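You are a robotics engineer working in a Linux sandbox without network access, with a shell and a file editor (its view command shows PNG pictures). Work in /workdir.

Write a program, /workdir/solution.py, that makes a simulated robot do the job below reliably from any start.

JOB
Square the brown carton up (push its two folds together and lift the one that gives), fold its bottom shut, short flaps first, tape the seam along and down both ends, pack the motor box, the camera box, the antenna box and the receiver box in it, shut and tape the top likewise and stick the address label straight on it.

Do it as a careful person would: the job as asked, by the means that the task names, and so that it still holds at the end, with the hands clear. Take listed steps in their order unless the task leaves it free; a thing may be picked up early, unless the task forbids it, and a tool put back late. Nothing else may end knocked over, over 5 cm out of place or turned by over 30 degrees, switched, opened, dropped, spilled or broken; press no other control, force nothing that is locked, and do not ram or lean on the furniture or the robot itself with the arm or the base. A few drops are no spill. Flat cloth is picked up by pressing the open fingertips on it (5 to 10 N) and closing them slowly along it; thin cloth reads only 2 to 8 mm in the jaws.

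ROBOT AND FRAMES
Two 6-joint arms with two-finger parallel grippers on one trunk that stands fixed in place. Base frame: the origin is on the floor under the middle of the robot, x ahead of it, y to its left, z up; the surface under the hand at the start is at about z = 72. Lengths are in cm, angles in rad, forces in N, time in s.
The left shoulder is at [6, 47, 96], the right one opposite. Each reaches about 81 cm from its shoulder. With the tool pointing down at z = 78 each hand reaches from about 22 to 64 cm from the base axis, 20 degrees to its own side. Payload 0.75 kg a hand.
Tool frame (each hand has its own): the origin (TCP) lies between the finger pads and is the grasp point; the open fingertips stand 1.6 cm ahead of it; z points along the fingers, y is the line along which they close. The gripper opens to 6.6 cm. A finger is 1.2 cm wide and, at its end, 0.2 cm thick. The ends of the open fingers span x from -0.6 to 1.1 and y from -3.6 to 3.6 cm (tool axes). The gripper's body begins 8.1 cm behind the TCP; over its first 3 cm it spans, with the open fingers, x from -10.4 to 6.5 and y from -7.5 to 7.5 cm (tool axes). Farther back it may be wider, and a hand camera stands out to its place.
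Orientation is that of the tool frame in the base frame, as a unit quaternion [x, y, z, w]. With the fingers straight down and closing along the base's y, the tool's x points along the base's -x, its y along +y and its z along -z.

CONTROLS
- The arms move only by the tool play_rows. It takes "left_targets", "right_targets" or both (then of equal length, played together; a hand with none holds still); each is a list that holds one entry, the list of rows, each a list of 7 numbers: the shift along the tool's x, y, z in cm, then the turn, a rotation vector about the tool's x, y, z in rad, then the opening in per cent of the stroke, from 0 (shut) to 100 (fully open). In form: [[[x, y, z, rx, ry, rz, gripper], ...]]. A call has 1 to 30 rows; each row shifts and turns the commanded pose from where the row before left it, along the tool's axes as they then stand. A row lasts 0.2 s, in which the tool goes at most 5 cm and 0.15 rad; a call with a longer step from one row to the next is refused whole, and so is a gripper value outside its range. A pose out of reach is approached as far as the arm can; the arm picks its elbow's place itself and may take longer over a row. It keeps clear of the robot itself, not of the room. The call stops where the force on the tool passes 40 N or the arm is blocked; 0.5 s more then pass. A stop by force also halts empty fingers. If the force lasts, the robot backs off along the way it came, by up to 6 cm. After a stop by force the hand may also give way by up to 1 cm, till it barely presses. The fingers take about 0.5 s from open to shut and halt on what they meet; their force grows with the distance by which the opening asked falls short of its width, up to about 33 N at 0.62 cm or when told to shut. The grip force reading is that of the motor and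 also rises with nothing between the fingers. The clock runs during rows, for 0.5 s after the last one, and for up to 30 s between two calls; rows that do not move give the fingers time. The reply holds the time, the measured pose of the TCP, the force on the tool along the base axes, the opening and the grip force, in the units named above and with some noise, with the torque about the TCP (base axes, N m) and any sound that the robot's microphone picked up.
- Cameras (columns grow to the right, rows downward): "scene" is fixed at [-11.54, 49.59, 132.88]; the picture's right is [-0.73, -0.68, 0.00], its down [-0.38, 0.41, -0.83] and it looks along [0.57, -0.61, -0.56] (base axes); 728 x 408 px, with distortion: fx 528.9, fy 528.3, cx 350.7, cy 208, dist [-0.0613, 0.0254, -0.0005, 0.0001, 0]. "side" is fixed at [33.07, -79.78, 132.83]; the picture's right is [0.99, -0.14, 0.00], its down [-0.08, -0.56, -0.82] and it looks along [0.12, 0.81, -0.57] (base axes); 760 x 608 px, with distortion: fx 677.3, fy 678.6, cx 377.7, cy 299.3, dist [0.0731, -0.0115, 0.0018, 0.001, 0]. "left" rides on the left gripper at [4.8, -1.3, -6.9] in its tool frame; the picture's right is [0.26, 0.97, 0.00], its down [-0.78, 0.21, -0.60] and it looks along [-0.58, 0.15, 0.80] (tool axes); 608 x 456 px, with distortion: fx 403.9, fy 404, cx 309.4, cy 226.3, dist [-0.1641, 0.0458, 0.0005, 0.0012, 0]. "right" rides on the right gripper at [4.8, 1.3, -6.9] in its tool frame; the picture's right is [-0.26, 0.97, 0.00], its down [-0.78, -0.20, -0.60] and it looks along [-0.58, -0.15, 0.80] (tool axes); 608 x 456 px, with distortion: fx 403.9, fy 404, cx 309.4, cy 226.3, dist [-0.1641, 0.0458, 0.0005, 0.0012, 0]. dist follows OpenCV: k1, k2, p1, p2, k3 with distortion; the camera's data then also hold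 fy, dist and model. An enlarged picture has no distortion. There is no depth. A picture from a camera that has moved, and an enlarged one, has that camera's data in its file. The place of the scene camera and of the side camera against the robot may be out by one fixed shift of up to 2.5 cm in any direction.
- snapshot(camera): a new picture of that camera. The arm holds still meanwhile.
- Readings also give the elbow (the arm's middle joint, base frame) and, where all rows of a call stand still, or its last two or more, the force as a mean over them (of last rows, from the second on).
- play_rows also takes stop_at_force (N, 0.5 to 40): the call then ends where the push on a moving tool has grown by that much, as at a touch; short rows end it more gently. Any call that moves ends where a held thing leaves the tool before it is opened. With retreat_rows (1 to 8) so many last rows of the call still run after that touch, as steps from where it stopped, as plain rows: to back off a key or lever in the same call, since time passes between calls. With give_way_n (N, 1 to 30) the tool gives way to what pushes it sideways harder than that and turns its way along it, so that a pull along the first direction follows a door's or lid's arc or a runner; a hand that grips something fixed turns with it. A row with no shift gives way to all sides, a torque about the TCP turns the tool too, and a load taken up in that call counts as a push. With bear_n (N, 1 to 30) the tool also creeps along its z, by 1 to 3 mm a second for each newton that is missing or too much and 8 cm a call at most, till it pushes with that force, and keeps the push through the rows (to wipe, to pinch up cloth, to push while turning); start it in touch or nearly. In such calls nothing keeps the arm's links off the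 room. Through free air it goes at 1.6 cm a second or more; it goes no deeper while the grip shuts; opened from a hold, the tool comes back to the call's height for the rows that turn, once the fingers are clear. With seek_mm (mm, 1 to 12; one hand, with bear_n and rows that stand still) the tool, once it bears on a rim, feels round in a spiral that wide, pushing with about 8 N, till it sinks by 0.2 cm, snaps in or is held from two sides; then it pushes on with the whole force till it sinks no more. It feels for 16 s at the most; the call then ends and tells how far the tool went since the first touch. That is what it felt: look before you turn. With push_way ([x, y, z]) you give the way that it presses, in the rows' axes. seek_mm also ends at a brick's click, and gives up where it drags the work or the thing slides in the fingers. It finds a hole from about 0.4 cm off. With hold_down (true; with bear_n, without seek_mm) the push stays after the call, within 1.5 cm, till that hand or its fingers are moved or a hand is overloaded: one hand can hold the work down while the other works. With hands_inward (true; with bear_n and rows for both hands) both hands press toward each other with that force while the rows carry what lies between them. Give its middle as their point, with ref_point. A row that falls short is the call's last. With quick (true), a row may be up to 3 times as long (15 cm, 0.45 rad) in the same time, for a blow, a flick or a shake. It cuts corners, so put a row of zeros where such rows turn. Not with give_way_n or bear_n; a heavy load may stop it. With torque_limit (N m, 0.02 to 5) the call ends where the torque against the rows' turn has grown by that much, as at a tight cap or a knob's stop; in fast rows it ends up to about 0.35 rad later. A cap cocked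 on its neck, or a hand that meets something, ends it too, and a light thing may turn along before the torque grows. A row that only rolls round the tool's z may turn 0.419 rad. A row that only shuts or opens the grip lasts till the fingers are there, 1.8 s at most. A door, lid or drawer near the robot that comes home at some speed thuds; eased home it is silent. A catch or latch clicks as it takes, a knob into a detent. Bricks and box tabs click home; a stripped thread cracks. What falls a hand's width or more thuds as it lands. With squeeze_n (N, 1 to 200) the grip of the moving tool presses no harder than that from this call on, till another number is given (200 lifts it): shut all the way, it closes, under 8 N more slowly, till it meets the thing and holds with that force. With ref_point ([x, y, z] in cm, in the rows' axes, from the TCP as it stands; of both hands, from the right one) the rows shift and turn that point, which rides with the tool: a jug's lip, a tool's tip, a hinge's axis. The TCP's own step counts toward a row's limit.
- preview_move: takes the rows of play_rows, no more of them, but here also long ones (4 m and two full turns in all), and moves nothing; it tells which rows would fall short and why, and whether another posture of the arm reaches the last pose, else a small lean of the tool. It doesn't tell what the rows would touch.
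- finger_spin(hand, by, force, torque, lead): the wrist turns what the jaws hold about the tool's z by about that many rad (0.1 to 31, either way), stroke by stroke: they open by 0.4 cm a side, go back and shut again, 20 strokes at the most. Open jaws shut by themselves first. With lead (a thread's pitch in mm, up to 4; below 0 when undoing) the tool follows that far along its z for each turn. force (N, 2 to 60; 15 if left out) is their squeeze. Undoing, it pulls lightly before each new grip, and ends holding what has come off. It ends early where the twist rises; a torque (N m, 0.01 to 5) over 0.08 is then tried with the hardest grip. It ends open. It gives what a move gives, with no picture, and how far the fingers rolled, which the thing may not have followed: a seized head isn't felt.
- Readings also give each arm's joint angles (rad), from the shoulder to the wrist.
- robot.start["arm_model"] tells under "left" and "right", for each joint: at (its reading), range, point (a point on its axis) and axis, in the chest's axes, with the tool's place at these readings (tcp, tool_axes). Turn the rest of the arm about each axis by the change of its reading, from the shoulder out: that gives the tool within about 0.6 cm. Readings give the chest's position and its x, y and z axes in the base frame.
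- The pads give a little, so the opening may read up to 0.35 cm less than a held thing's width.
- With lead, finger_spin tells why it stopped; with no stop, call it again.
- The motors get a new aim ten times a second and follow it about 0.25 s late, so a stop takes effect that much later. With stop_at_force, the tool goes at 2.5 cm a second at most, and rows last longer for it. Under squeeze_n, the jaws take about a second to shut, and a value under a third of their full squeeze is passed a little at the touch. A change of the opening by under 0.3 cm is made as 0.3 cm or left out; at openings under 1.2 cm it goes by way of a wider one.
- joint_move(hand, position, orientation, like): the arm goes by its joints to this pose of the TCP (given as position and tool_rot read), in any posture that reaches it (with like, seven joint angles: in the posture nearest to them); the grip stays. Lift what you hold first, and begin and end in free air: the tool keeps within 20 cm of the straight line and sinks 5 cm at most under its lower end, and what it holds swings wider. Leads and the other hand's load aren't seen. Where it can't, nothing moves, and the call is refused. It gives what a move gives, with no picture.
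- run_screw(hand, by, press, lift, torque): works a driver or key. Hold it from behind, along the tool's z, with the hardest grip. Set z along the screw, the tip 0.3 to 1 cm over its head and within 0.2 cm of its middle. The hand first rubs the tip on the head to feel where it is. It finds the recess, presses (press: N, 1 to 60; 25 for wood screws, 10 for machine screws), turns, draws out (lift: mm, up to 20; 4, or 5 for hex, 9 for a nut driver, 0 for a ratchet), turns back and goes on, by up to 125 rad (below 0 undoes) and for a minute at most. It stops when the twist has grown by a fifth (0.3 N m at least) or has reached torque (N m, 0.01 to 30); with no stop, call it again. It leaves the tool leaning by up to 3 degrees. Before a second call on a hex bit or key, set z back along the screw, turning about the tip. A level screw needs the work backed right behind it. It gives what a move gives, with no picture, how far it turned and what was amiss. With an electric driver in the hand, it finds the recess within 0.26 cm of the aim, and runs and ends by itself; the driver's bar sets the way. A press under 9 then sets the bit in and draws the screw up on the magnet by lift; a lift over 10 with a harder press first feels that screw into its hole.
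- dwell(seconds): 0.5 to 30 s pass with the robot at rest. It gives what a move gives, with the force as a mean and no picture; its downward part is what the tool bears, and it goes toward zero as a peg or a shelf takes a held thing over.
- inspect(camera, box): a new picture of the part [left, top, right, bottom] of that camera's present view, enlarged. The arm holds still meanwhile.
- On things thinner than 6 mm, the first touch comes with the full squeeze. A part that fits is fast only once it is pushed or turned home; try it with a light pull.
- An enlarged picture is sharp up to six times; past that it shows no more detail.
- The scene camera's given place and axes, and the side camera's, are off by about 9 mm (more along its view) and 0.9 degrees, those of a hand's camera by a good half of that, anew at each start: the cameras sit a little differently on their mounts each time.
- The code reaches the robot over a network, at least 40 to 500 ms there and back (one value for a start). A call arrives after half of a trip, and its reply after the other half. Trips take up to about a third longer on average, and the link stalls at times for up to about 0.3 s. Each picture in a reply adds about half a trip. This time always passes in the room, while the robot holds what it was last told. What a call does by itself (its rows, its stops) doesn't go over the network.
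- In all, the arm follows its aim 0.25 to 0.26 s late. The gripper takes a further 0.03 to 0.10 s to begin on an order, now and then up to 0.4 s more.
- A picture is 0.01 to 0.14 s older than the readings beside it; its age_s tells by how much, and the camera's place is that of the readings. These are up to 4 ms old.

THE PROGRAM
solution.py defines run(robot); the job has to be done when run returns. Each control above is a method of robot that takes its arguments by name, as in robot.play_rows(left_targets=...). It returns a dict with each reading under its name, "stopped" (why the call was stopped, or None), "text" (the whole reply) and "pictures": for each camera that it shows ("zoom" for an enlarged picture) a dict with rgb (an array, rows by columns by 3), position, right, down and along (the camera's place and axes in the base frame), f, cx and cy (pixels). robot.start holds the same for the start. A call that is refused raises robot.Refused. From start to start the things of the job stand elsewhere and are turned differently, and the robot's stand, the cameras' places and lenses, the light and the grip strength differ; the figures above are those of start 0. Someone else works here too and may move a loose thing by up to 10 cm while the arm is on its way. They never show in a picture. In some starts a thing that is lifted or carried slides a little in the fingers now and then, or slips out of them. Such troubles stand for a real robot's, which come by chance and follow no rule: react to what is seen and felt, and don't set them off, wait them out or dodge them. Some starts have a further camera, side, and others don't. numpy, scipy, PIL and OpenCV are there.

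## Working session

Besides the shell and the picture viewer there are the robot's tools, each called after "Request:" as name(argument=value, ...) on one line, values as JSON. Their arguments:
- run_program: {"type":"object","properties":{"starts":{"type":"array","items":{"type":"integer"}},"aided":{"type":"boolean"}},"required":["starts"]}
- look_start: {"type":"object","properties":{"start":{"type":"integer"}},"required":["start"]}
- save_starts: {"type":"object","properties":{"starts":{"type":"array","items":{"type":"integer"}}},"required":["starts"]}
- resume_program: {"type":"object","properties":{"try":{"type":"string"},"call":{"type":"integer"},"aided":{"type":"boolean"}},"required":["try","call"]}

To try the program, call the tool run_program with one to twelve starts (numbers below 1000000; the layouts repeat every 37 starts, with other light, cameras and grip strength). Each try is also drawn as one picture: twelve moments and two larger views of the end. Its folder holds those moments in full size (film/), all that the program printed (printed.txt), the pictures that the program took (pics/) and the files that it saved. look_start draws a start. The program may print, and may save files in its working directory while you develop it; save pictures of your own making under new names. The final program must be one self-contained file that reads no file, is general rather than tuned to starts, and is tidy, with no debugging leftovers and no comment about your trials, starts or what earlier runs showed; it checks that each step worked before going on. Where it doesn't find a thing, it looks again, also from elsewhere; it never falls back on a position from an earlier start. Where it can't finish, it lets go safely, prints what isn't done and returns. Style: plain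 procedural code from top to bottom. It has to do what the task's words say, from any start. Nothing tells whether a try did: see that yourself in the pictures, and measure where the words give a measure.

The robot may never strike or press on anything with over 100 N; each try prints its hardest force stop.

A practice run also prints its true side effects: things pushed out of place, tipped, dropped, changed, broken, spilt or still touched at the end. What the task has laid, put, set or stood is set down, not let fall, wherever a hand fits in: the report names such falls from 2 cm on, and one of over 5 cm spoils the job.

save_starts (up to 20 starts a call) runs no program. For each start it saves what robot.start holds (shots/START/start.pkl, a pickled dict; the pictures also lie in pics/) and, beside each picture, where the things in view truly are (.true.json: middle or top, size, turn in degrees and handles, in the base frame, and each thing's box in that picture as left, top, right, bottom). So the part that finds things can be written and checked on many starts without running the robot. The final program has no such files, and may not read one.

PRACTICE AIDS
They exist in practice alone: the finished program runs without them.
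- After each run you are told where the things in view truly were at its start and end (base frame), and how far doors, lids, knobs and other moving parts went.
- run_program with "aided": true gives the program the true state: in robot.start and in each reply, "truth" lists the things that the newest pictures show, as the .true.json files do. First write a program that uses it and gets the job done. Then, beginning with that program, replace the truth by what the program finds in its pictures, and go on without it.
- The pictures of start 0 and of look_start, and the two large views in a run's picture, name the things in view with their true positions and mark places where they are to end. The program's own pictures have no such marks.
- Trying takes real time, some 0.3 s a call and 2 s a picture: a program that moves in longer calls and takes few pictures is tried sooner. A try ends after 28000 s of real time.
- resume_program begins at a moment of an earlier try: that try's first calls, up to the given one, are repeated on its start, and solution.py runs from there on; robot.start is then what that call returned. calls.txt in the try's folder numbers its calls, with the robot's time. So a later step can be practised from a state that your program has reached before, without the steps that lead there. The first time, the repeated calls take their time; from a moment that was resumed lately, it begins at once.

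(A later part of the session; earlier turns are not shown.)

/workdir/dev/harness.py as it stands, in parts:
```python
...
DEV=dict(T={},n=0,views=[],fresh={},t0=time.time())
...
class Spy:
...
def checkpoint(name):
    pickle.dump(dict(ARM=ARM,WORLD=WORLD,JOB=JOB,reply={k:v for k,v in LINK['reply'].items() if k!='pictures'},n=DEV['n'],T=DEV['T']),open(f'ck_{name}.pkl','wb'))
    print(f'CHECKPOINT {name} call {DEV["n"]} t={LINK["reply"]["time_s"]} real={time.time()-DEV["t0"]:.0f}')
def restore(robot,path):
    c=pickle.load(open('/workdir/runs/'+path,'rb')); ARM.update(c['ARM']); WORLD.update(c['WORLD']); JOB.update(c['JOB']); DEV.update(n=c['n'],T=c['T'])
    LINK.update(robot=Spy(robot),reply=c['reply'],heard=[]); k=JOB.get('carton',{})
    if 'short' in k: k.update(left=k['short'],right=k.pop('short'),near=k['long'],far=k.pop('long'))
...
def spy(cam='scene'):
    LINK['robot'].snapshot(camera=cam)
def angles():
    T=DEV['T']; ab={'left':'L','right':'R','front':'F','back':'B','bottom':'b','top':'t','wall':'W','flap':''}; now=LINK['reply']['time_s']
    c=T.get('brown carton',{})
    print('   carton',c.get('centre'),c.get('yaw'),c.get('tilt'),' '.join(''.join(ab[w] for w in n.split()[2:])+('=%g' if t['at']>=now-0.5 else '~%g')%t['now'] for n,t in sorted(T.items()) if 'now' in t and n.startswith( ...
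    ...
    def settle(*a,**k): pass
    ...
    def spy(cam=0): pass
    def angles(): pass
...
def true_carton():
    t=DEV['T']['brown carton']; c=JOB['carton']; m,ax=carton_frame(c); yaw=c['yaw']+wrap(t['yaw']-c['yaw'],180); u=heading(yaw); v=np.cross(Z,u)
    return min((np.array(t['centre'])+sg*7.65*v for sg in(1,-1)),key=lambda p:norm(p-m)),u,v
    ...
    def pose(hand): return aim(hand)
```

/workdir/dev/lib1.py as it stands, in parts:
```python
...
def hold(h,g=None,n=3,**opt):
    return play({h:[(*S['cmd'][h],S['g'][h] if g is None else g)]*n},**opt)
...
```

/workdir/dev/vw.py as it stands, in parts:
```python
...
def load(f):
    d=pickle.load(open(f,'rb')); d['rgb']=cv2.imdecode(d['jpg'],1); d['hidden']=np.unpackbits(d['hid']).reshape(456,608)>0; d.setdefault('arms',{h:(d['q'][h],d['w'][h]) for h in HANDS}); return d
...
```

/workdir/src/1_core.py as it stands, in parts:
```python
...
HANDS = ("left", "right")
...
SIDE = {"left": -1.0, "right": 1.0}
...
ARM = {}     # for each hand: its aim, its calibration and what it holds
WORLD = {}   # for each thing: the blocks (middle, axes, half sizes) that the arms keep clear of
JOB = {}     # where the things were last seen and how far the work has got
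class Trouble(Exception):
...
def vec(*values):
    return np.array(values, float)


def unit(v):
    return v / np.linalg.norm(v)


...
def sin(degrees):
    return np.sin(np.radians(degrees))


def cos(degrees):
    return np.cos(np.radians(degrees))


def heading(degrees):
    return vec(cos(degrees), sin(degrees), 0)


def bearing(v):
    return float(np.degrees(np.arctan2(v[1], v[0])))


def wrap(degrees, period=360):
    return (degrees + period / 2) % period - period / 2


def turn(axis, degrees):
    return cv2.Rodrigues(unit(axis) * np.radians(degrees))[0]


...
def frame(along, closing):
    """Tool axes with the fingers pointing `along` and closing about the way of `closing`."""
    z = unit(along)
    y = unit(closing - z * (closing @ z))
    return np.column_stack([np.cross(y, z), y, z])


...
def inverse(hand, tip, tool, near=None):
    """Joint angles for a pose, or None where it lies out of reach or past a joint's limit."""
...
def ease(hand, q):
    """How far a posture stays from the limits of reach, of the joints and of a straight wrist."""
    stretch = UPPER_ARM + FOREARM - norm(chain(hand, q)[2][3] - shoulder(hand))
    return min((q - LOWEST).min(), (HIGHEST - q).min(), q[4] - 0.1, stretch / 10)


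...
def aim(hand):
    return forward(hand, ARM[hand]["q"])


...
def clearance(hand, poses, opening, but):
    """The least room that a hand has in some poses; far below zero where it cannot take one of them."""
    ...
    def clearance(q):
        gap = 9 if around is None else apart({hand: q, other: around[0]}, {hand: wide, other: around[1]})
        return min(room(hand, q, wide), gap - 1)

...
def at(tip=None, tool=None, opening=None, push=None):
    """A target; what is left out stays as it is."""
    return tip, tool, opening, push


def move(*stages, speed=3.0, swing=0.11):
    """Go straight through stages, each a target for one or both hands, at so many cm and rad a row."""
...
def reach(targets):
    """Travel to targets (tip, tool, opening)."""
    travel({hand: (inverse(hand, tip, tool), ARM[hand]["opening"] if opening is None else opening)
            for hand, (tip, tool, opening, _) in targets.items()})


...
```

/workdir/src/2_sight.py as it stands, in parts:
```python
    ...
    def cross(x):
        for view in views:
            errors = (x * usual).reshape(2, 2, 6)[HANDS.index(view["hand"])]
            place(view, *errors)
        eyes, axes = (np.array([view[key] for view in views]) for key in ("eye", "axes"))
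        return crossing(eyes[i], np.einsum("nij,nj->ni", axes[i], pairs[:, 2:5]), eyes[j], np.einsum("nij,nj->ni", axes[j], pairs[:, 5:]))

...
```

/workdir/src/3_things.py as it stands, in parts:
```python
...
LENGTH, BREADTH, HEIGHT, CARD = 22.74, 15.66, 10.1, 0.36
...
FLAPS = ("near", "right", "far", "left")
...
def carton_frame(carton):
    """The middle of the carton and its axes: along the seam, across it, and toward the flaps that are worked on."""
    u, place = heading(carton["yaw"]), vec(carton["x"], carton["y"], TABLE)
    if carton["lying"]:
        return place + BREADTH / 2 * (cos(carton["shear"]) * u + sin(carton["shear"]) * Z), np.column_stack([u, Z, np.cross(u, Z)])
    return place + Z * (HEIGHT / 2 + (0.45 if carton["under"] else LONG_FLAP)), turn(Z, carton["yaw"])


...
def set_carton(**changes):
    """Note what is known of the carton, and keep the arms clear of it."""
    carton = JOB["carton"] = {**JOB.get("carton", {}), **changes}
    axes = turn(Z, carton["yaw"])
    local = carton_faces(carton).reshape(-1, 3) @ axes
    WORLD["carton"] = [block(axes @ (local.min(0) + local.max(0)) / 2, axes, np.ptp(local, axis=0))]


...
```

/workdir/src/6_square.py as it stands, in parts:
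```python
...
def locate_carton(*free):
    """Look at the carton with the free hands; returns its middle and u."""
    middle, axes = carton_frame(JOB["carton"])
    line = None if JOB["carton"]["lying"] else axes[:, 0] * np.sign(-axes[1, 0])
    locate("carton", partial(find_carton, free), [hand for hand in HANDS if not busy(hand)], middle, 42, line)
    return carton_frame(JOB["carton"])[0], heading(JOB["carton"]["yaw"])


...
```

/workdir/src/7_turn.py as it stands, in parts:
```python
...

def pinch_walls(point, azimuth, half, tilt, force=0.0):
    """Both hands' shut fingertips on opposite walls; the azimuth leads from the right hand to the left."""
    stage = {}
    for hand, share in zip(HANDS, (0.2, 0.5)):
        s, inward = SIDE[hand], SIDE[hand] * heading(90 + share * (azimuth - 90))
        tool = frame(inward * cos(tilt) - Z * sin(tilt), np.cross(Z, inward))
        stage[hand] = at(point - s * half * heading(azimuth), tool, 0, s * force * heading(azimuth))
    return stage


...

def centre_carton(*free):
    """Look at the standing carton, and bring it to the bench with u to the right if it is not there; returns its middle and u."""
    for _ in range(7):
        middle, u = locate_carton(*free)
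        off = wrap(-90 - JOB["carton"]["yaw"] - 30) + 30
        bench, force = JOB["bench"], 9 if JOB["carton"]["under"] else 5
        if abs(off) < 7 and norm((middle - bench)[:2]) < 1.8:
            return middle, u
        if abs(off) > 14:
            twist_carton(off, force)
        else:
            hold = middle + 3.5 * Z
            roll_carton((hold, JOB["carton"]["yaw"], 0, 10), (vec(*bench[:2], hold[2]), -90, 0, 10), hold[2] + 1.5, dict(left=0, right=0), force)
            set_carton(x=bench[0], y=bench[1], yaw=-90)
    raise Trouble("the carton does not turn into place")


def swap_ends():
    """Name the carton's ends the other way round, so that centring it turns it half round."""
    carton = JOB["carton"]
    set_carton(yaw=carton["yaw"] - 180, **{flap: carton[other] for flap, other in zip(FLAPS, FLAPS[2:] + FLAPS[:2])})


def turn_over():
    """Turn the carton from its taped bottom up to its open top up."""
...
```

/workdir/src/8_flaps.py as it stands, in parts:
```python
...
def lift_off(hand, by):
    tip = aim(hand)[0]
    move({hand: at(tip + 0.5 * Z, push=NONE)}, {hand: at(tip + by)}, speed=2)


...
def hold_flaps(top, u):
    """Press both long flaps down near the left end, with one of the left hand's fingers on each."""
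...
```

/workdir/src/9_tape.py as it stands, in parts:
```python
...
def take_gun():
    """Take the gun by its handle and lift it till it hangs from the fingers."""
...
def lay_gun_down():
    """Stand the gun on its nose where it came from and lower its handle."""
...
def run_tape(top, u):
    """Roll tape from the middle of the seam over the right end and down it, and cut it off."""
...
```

View /workdir/v/a.jpg

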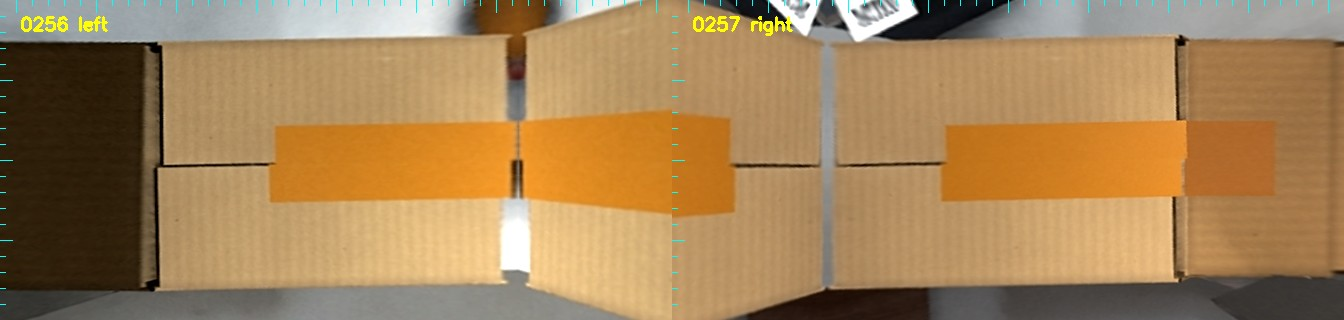

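```bash
cd /workdir && cat > dev/m6.py <<'E'
def main(robot):
    restore(robot,'080_start0/ck_laid.pkl'); swap_ends(); locate_carton()
    _move=move
    def log():
        spy(); M,u,v=true_carton(); print('   M',M,'yaw %.0f'%bearing(u),'tilt',DEV['T']['brown carton']['tilt'],*[f"{h[0]} uvz={(pose(h)[0]-M)@np.column_stack([u,v,Z])} err={pose(h)[0]-aim(h)[0]}" for h in HANDS])
    for rnd in range(2):
        by=wrap(-90 - JOB["carton"]["yaw"] - 30) + 30; force=5
        middle, yaw, bench = carton_frame(JOB["carton"])[0], JOB["carton"]["yaw"], JOB["bench"]
        start = 90 + wrap(yaw + np.clip(by, -15, 15), 90) - np.clip(by, -15, 15)
        half = (LENGTH if abs(wrap(start - yaw, 180)) < 45 else BREADTH) / 2 + 0.3
        end = np.clip(start + by, 45, 135)
        way = [(middle + 3 * Z + k * (bench - middle) * (1, 1, 0), start + k * (end - start)) for k in np.linspace(0, 1, 12)]
        tilt = max((40, 50, 58), key=lambda tilt: min(2 - 0.01 * tilt, *[
            clearance(hand, [pinch_walls(*place, half + 2, tilt)[hand][:2] for place in way], 0, ("carton",)) for hand in HANDS]))
        print(start,end,tilt)
        reach(pinch_walls(way[0][0] + 5 * Z, start, half + 3.5, tilt))
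        move(pinch_walls(*way[0], half + 2, tilt))
        settle(*HANDS, within=0.3)
        move(pinch_walls(*way[0], half, tilt), *[pinch_walls(*way[0], half, tilt, force)] * 2, speed=0.7); log()
        for i in range(0,12,3):
            move(*[pinch_walls(*place, half, tilt, force) for place in way[i:i+3]], speed=1.2); log()
        move(pinch_walls(*way[-1], half + 2.5, tilt), speed=1.2); log()
        move(pinch_walls(way[-1][0] + 5 * Z, end, half + 3.5, tilt))
        set_carton(x=bench[0], y=bench[1], yaw=yaw + end - start); locate_carton()
E
dev/mk dev/m6.py
```

```text
05:03:27
```

Request:
resume_program(try="080_start0", call=254, aided=true)

```text
start 0: the program ran to its end; ended at 449 s after 39 calls; force stops 0; side effects: ct motor is still touched; ct camera is still touched; ct antenna is still touched; ct receiver is still touched; picture: runs/081_start0/film.png
truly, at the start (base frame, cm): brown carton middle [44.3, -10.8, 72.2], turned -108.0 degrees; motor box middle [37.4, 23.9, 74.0], turned 157.0 degrees; brown carton inside top [40.1, -9.4, 79.8], turned -108.0 degrees; camera box middle [31.3, 6.9, 73.8], turned 117.0 degrees; antenna box middle [46.6, 22.0, 73.4], turned -79.0 degrees; receiver box middle [41.0, 9.2, 73.2], turned 88.0 degrees; address label middle [56.1, 13.2, 79.5], turned -66.0 degrees; label feeder middle [59.6, 14.8, 75.7], turned -66.0 degrees; brown carton left bottom flap middle [37.3, -4.9, 72.8], turned to 0.0 degrees (shut 90.0, open 0.0); brown carton back bottom flap middle [31.3, -22.4, 73.1], turned to 0.0 degrees (shut 90.0, open 0.0); brown carton front bottom flap middle [35.9, -8.1, 72.2], turned to 0.0 degrees (shut 90.0, open 0.0); brown carton back wall middle [39.8, -25.1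, 73.1], turned to 178.0 degrees (shut 90.0, open 0.0); brown carton right bottom flap middle [30.6, -25.8, 72.4], turned to -0.0 degrees (shut 90.0, open 0.0); brown carton left wall middle [45.4, -7.5, 72.8], turned to 2.0 degrees (shut 90.0, open 0.0); brown carton right wall middle [38.7, -28.4, 72.4], turned to 2.0 degrees (shut 90.0, open 0.0); brown carton back top flap middle [48.2, -27.8, 73.1], turned to 0.0 degrees (shut 90.0, open 0.0)
truly, at the end (base frame, cm): brown carton middle [47.8, -11.9, 84.6], turned 38.0 degrees; motor box middle [13.9, 4.6, 85.3], turned 89.0 degrees; brown carton inside top [43.0, -5.9, 89.1], turned 38.0 degrees; camera box middle [14.1, -5.1, 85.1], turned 178.0 degrees; antenna box middle [4.0, 4.7, 84.7], turned 179.0 degrees; receiver box middle [3.9, -4.9, 84.5], turned -1.0 degrees; address label middle [56.1, 13.2, 79.5], turned -66.0 degrees; brown carton right bottom flap middle [48.9, -1.2, 88.9], turned to 96.1 degrees (shut 90.0, open 0.0); brown carton back bottom flap middle [41.0, -2.6, 89.7], turned to 90.4 degrees (shut 90.0, open 0.0); brown carton right wall middle [52.0, 1.1, 84.6], turned to 88.5 degrees (shut 90.0, open 0.0); brown carton front bottom flap middle [45.4, -8.9, 89.7], turned to 90.6 degrees (shut 90.0, open 0.0); brown carton back wall middle [38.6, 0.4, 84.6], turned to 91.5 degrees (shut 90.0, open 0.0); brown carton left bottom flap middle [37.4, -10.4, 88.8], turned to 98.0 degrees (shut 90.0, open 0.0); brown carton left wall middle [34.4, -12.7, 84.6], turned to 88.5 degrees (shut 90.0, open 0.0); brown carton right top flap middle [52.0, 1.1, 76.2], turned to -0.0 degrees (shut 90.0, open 0.0); label feeder middle [59.6, 14.8, 75.7], turned -66.0 degrees
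truly, parts that move: brown carton left bottom flap turns from 90 (shut) to 0 (open) degrees: 0 at the start, 0 to 99.1 on the way, 98 at the end; brown carton back bottom flap turns from 90 (shut) to 0 (open) degrees: 0 at the start, 0 to 90.6 on the way, 90.4 at the end; brown carton front bottom flap turns from 90 (shut) to 0 (open) degrees: 0 at the start, 0 to 90.7 on the way, 90.6 at the end; brown carton back wall turns from 90 (shut) to 0 (open) degrees: 178 at the start, 91.5 to 178 on the way, 91.5 at the end; brown carton right bottom flap turns from 90 (shut) to 0 (open) degrees: -0 at the start, -0 to 96.5 on the way, 96.1 at the end; brown carton left wall turns from 90 (shut) to 0 (open) degrees: 2 at the start, 2 to 88.5 on the way, 88.5 at the end; brown carton right wall turns from 90 (shut) to 0 (open) degrees: 2 at the start, 2 to 88.5 on the way, 88.5 at the end; brown carton back top flap turns from 90 (shut) to 0 (open) degrees: 0 at the start, 0 to 1.2 on the way, 1.1 at the end
     405.8 carton  x 39.3 y -9.6 yaw -270.3 err [-0.3  0.   0.1] yaw 0.7 q=0.90 cpu 0.4
89.71099203638693 135.0 40
   M [39.55 -9.8  84.6 ] yaw 90 tilt 90 l uvz=[11.69  0.12  3.13] err=[ 0.08 -0.16  0.08] r uvz=[-11.16   0.18   3.22] err=[0.14 0.33 0.17]
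   M [40.02 -9.43 84.6 ] yaw 95 tilt 90 l uvz=[11.75  0.94  3.06] err=[0.43 0.14 0.01] r uvz=[-11.13   0.29   3.21] err=[-0.15  0.52  0.16]
   M [40.82 -8.96 84.6 ] yaw 107 tilt 90 l uvz=[11.82  1.75  3.  ] err=[ 0.57  0.23 -0.05] r uvz=[-11.07   1.02   3.31] err=[-0.13  0.44  0.26]
   M [41.36 -8.16 84.6 ] yaw 121 tilt 90 l uvz=[11.91  2.38  3.04] err=[ 0.4   0.16 -0.01] r uvz=[-11.17   2.03   3.2 ] err=[-0.    0.21  0.15]
   M [41.19 -7.48 84.6 ] yaw 132 tilt 90 l uvz=[11.87  2.61  2.93] err=[ 0.56  0.35 -0.12] r uvz=[-11.19   1.92   3.17] err=[-0.01  0.17  0.12]
   M [40.99 -7.18 84.6 ] yaw 132 tilt 90 l uvz=[14.01  3.08  3.08] err=[0.34 0.15 0.03] r uvz=[-14.21   1.89   3.01] err=[ 0.07  0.02 -0.04]
     426.4 carton  x 41.0 y -6.7 yaw -228.9 err [-0.1  0.6  0.1] yaw -0.9 q=0.92 cpu 0.4
41.06714729828454 135.0 40
   M [40.86 -6.78 84.6 ] yaw 130 tilt 90 l uvz=[ 0.01 -8.27  2.52] err=[ 0.07 -0.14 -0.53] r uvz=[-0.06  7.74  3.33] err=[0.12 0.19 0.28]
   M [40.3  -7.21 84.6 ] yaw 144 tilt 90 l uvz=[ 0.23 -8.31  2.78] err=[ 0.08 -0.17 -0.27] r uvz=[-0.6   7.6   3.35] err=[-0.01  0.28  0.3 ]
   M [41.19 -8.22 84.6 ] yaw 168 tilt 90 l uvz=[ 1.7  -8.4   2.86] err=[ 0.31 -0.01 -0.19] r uvz=[0.59 7.46 3.28] err=[-0.13  0.41  0.23]
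   M [42.31 -8.12 84.6 ] yaw -168 tilt 90 l uvz=[ 3.   -8.54  2.89] err=[ 0.76  0.3  -0.16] r uvz=[1.85 7.33 3.17] err=[-0.21  0.35  0.12]
   M [43.39 -6.25 84.6 ] yaw -141 tilt 90 l uvz=[ 5.43 -8.58  2.87] err=[ 0.51  0.24 -0.18] r uvz=[4.22 7.46 3.17] err=[0.05 0.04 0.12]
   M [43.09 -5.87 84.6 ] yaw -142 tilt 90 l uvz=[  5.99 -10.49   2.96] err=[ 0.43  0.19 -0.09] r uvz=[ 3.78 10.57  3.09] err=[ 0.1  -0.01  0.04]
     448.6 carton  x 43.1 y -5.0 yaw -139.7 err [0.3 1.1 0.1] yaw 2.3 q=0.91 cpu 0.3
END t 448.6 calls 293 real 91
```

```bash
cd /workdir && python3 - <<'E'
s=open('src/7_turn.py').read()
i=s.index('def pinch_walls'); j=s.index('def centre_carton')
s=s[:i]+'''def corner_hold(point, yaw, skew, tilt, back=0.0, force=0.0):
    """The hands astride two opposite upright edges; `yaw` is the seam's way to the left and `skew`, 1 or -1, picks the diagonal."""
    corner, bisector = turn(Z, yaw) @ vec(LENGTH, skew * BREADTH, 0) / 2, yaw + 45 * skew
    facing, stage = (bisector + 95) / 2, {}
    for hand in HANDS:
        s, inward = SIDE[hand], SIDE[hand] * heading(facing)
        tip = point - s * (corner - 2 * heading(2 * bisector - facing)) - (0.4 + back) * inward
        stage[hand] = at(tip, frame(inward * cos(tilt) - Z * sin(tilt), np.cross(Z, inward)), 4, s * force * unit(corner))
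    return stage


def twist_carton(by, force):
    """Slide the standing carton to the bench while turning it by as much of an angle as one hold allows."""
    middle, yaw, bench = carton_frame(JOB["carton"])[0], JOB["carton"]["yaw"], JOB["bench"]
    holds = []
    for skew in (1, -1):
        diagonal = 102 + wrap(yaw + 34.6 * skew - 102, 180)
        if 44 < diagonal < 160:
            holds.append((np.clip(by, 48 - diagonal, 158 - diagonal), diagonal - 34.6 * skew, skew))
    step, start, skew = min(holds, key=lambda hold: abs(by - hold[0]))
    way = [(middle + 3 * Z + k * (bench - middle) * (1, 1, 0), start + k * step, skew) for k in np.linspace(0, 1, 12)]
    tilt = max((40, 32, 50, 58), key=lambda tilt: min(2, *[
        clearance(hand, [corner_hold(*place, tilt, 3)[hand][:2] for place in way], 4, ("carton",)) for hand in HANDS]))
    reach(corner_hold(way[0][0] + 5 * Z, start, skew, tilt, 4))
    move(corner_hold(*way[0], tilt, 2.5))
    settle(*HANDS, within=0.3)
    move(corner_hold(*way[0], tilt), *[corner_hold(*way[0], tilt, 0, force)] * 2, speed=0.7); log()
    for i in range(0,12,4): move(*[corner_hold(*place, tilt, 0, force) for place in way[i:i+4]], speed=1.4); log()
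    move(corner_hold(*way[-1], tilt), corner_hold(*way[-1], tilt, 3), speed=1.2); log()
    move(corner_hold(way[-1][0] + 5 * Z, start + step, skew, tilt, 4))
    set_carton(x=bench[0], y=bench[1], yaw=yaw + step)


'''+s[j:]
open('src/7_turn.py','w').write(s)
open('dev/harness.py','a').write('''def log():
    if __import__('os').getcwd()=='/tmp/mock': return
    spy(); M,u,v=true_carton(); print('   M',M,'yaw %.0f'%bearing(u),'tilt',DEV['T']['brown carton']['tilt'],*[f"{h[0]} uvz={((pose(h)[0]-M)@np.column_stack([u,v,Z])).round(1)} err={(pose(h)[0]-aim(h)[0]).round(1)}" for h in HANDS])
''')
E
cat > dev/m6.py <<'E'
def main(robot):
    restore(robot,'080_start0/ck_laid.pkl'); swap_ends(); middle,u=centre_carton(); angles(); checkpoint('turned'); top=middle+5.5*Z
    hold_flaps(top,u); take_gun(); run_tape(top,u); lift_off('left',5*Z); lay_gun_down(); checkpoint('bottom')
    turn_over(); spy(); angles(); checkpoint('flipped'); locate_carton(*FLAPS)
E
dev/mk dev/m6.py && python3 dev/mock.py 0 080_start0/ck_laid.pkl | tail -8
```

```text
05:07:33
MOCK: joint jump left [ 0.98  0.24  2.16  2.35  0.12 -2.43] [ 0.98  0.17  2.16  1.86  0.07 -1.93]
MOCK: joint jump left [ 0.98  0.17  2.16  1.86  0.07 -1.93] [ 0.98  0.1   2.14  1.21  0.07 -1.28]
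CHECKPOINT turned call 276 t=458.4 real=1
  slide (-9, np.float64(0.6620267513775131))
CHECKPOINT bottom call 308 t=536.4 real=2
CHECKPOINT flipped call 316 t=563.2 real=3
END t 567.3 calls 317 real 3
MOCK OK 63 calls 567.3 s
```

```bash
cd /workdir/dev && cat > t14.py <<'E'
from ld import *
c=pickle.load(open('/workdir/runs/080_start0/ck_laid.pkl','rb')); ARM.update(c['ARM']); WORLD.update(c['WORLD']); JOB.update(c['JOB'])
for z in (87.6,80.5):
 for bench in (vec(37,-8,z),vec(39,-12,z),vec(41,-17,z)):
  print(bench)
  for tilt in (32,40,50,58):
    out=[]
    for h in HANDS:
        r=[]
        for skew,d in ((1,48),(1,55),(1,80),(1,110),(1,135),(1,158),(-1,48),(-1,80),(-1,125),(-1,158)):
            e=[]
            for back in(0,3):
                q=inverse(h,*corner_hold(bench,d-34.6*skew,skew,tilt,back)[h][:2]); e.append(-9 if q is None else ease(h,q))
            r.append(min(e))
        out.append(' '.join('%5.2f'%x for x in r))
    print(tilt,' | '.join(out))
E
../dev/mk > /dev/null 2>&1; cd /workdir; dev/mk >/dev/null; cd dev; python3 t14.py
```

```text
[37.  -8.  87.6]
32  0.46  0.53  0.61  0.35 -9.00  0.39  0.38  0.70  0.34  0.26 |  0.44  0.49  0.63  0.72  0.47  0.13  0.30  0.59  0.66  0.31
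40  0.48  0.55  0.54  0.19  0.03  0.27  0.41  0.71  0.17  0.09 |  0.45  0.53  0.79  0.78  0.53  0.21  0.32  0.66  0.71  0.37
50  0.48  0.56  0.56  0.21  0.05  0.29  0.42  0.70  0.18  0.15 |  0.33  0.42  0.70  0.84  0.59  0.29  0.19  0.57  0.75  0.43
58  0.46  0.54  0.63  0.35  0.27  0.41  0.42  0.73  0.33  0.34 |  0.37  0.44  0.68  0.87  0.63  0.34  0.26  0.57  0.77  0.46
[ 39.  -12.   87.6]
32  0.32  0.41  0.58  0.28  0.08  0.34  0.22  0.60  0.27  0.19 |  0.48  0.51  0.63  0.69  0.43 -9.00  0.37  0.61  0.62  0.27
40  0.33  0.42  0.54  0.17 -0.03  0.26  0.23  0.62  0.15  0.07 |  0.53  0.59  0.78  0.75  0.49  0.14  0.43  0.75  0.68  0.33
50  0.31  0.40  0.59  0.24  0.11  0.33  0.16  0.62  0.22  0.20 |  0.44  0.53  0.78  0.81  0.56  0.23  0.30  0.66  0.73  0.40
58  0.17  0.36  0.62  0.41  0.34  0.47  0.07  0.60  0.40  0.41 |  0.45  0.52  0.75  0.85  0.61  0.30  0.34  0.64  0.76  0.45
[ 41.  -17.   87.6]
32  0.06  0.22  0.51  0.21  0.09  0.30 -9.00  0.46  0.20  0.11 |  0.50  0.53  0.63  0.64  0.38 -9.00  0.42  0.62  0.57  0.22
40 -9.00  0.20  0.51  0.17 -0.03  0.29 -9.00  0.47  0.15  0.09 |  0.56  0.64  0.75  0.70  0.44 -9.00  0.46  0.78  0.63  0.29
50 -9.00 -9.00  0.48  0.30  0.21  0.40 -9.00  0.45  0.29  0.30 |  0.58  0.65  0.88  0.77  0.52  0.15  0.45  0.77  0.69  0.36
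58 -9.00 -9.00  0.43  0.50  0.44  0.52 -9.00  0.40  0.49  0.53 |  0.55  0.62  0.84  0.82  0.58  0.24  0.44  0.73  0.73  0.42
[37.  -8.  80.5]
32  0.32  0.39  0.57  0.18 -9.00  0.30  0.25  0.53  0.15  0.12 | -9.00  0.10  0.36  0.55  0.33 -9.00 -9.00  0.27  0.50  0.18
40  0.35  0.42  0.51  0.29 -9.00  0.32  0.29  0.57  0.28  0.21 |  0.21  0.28  0.52  0.62  0.40  0.10  0.08  0.45  0.56  0.25
50  0.37  0.44  0.45  0.13 -0.04  0.20  0.32  0.60  0.10  0.05 |  0.32  0.38  0.59  0.69  0.47  0.20  0.25  0.48  0.61  0.32
58  0.36  0.43  0.49  0.17  0.06  0.25  0.33  0.60  0.15  0.15 |  0.22  0.29  0.52  0.72  0.52  0.27  0.10  0.42  0.64  0.36
[ 39.  -12.   80.5]
32  0.19  0.27  0.48  0.26 -9.00  0.41  0.09  0.44  0.24  0.18 |  0.07  0.14  0.39  0.52  0.29 -9.00 -9.00  0.32  0.47  0.14
40  0.21  0.30  0.49  0.22  0.07  0.27  0.12  0.47  0.21  0.12 |  0.25  0.32  0.53  0.59  0.36 -9.00  0.13  0.48  0.53  0.22
50  0.21  0.30  0.49  0.13 -0.05  0.22  0.13  0.49  0.12  0.06 |  0.40  0.46  0.66  0.66  0.44  0.17  0.32  0.56  0.59  0.30
58  0.18  0.28  0.50  0.24  0.15  0.31  0.11  0.48  0.22  0.24 |  0.30  0.36  0.59  0.71  0.50  0.25  0.19  0.49  0.63  0.35
[ 41.  -17.   80.5]
32 -9.00  0.09  0.36  0.30 -9.00  0.34 -9.00  0.32  0.29  0.21 |  0.12  0.20  0.42  0.48  0.24 -9.00 -9.00  0.37  0.42  0.09
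40 -9.00  0.09  0.38  0.15  0.02  0.24 -9.00  0.34  0.14  0.06 |  0.30  0.36  0.54  0.55  0.32 -9.00  0.19  0.51  0.49  0.17
50 -9.00 -9.00  0.37  0.17  0.04  0.28 -9.00  0.34  0.15  0.15 |  0.49  0.55  0.73  0.63  0.41  0.12  0.41  0.65  0.56  0.26
58 -9.00 -9.00  0.33  0.33  0.27  0.43 -9.00  0.31  0.33  0.36 |  0.39  0.45  0.67  0.68  0.47  0.22  0.29  0.57  0.61  0.33
```

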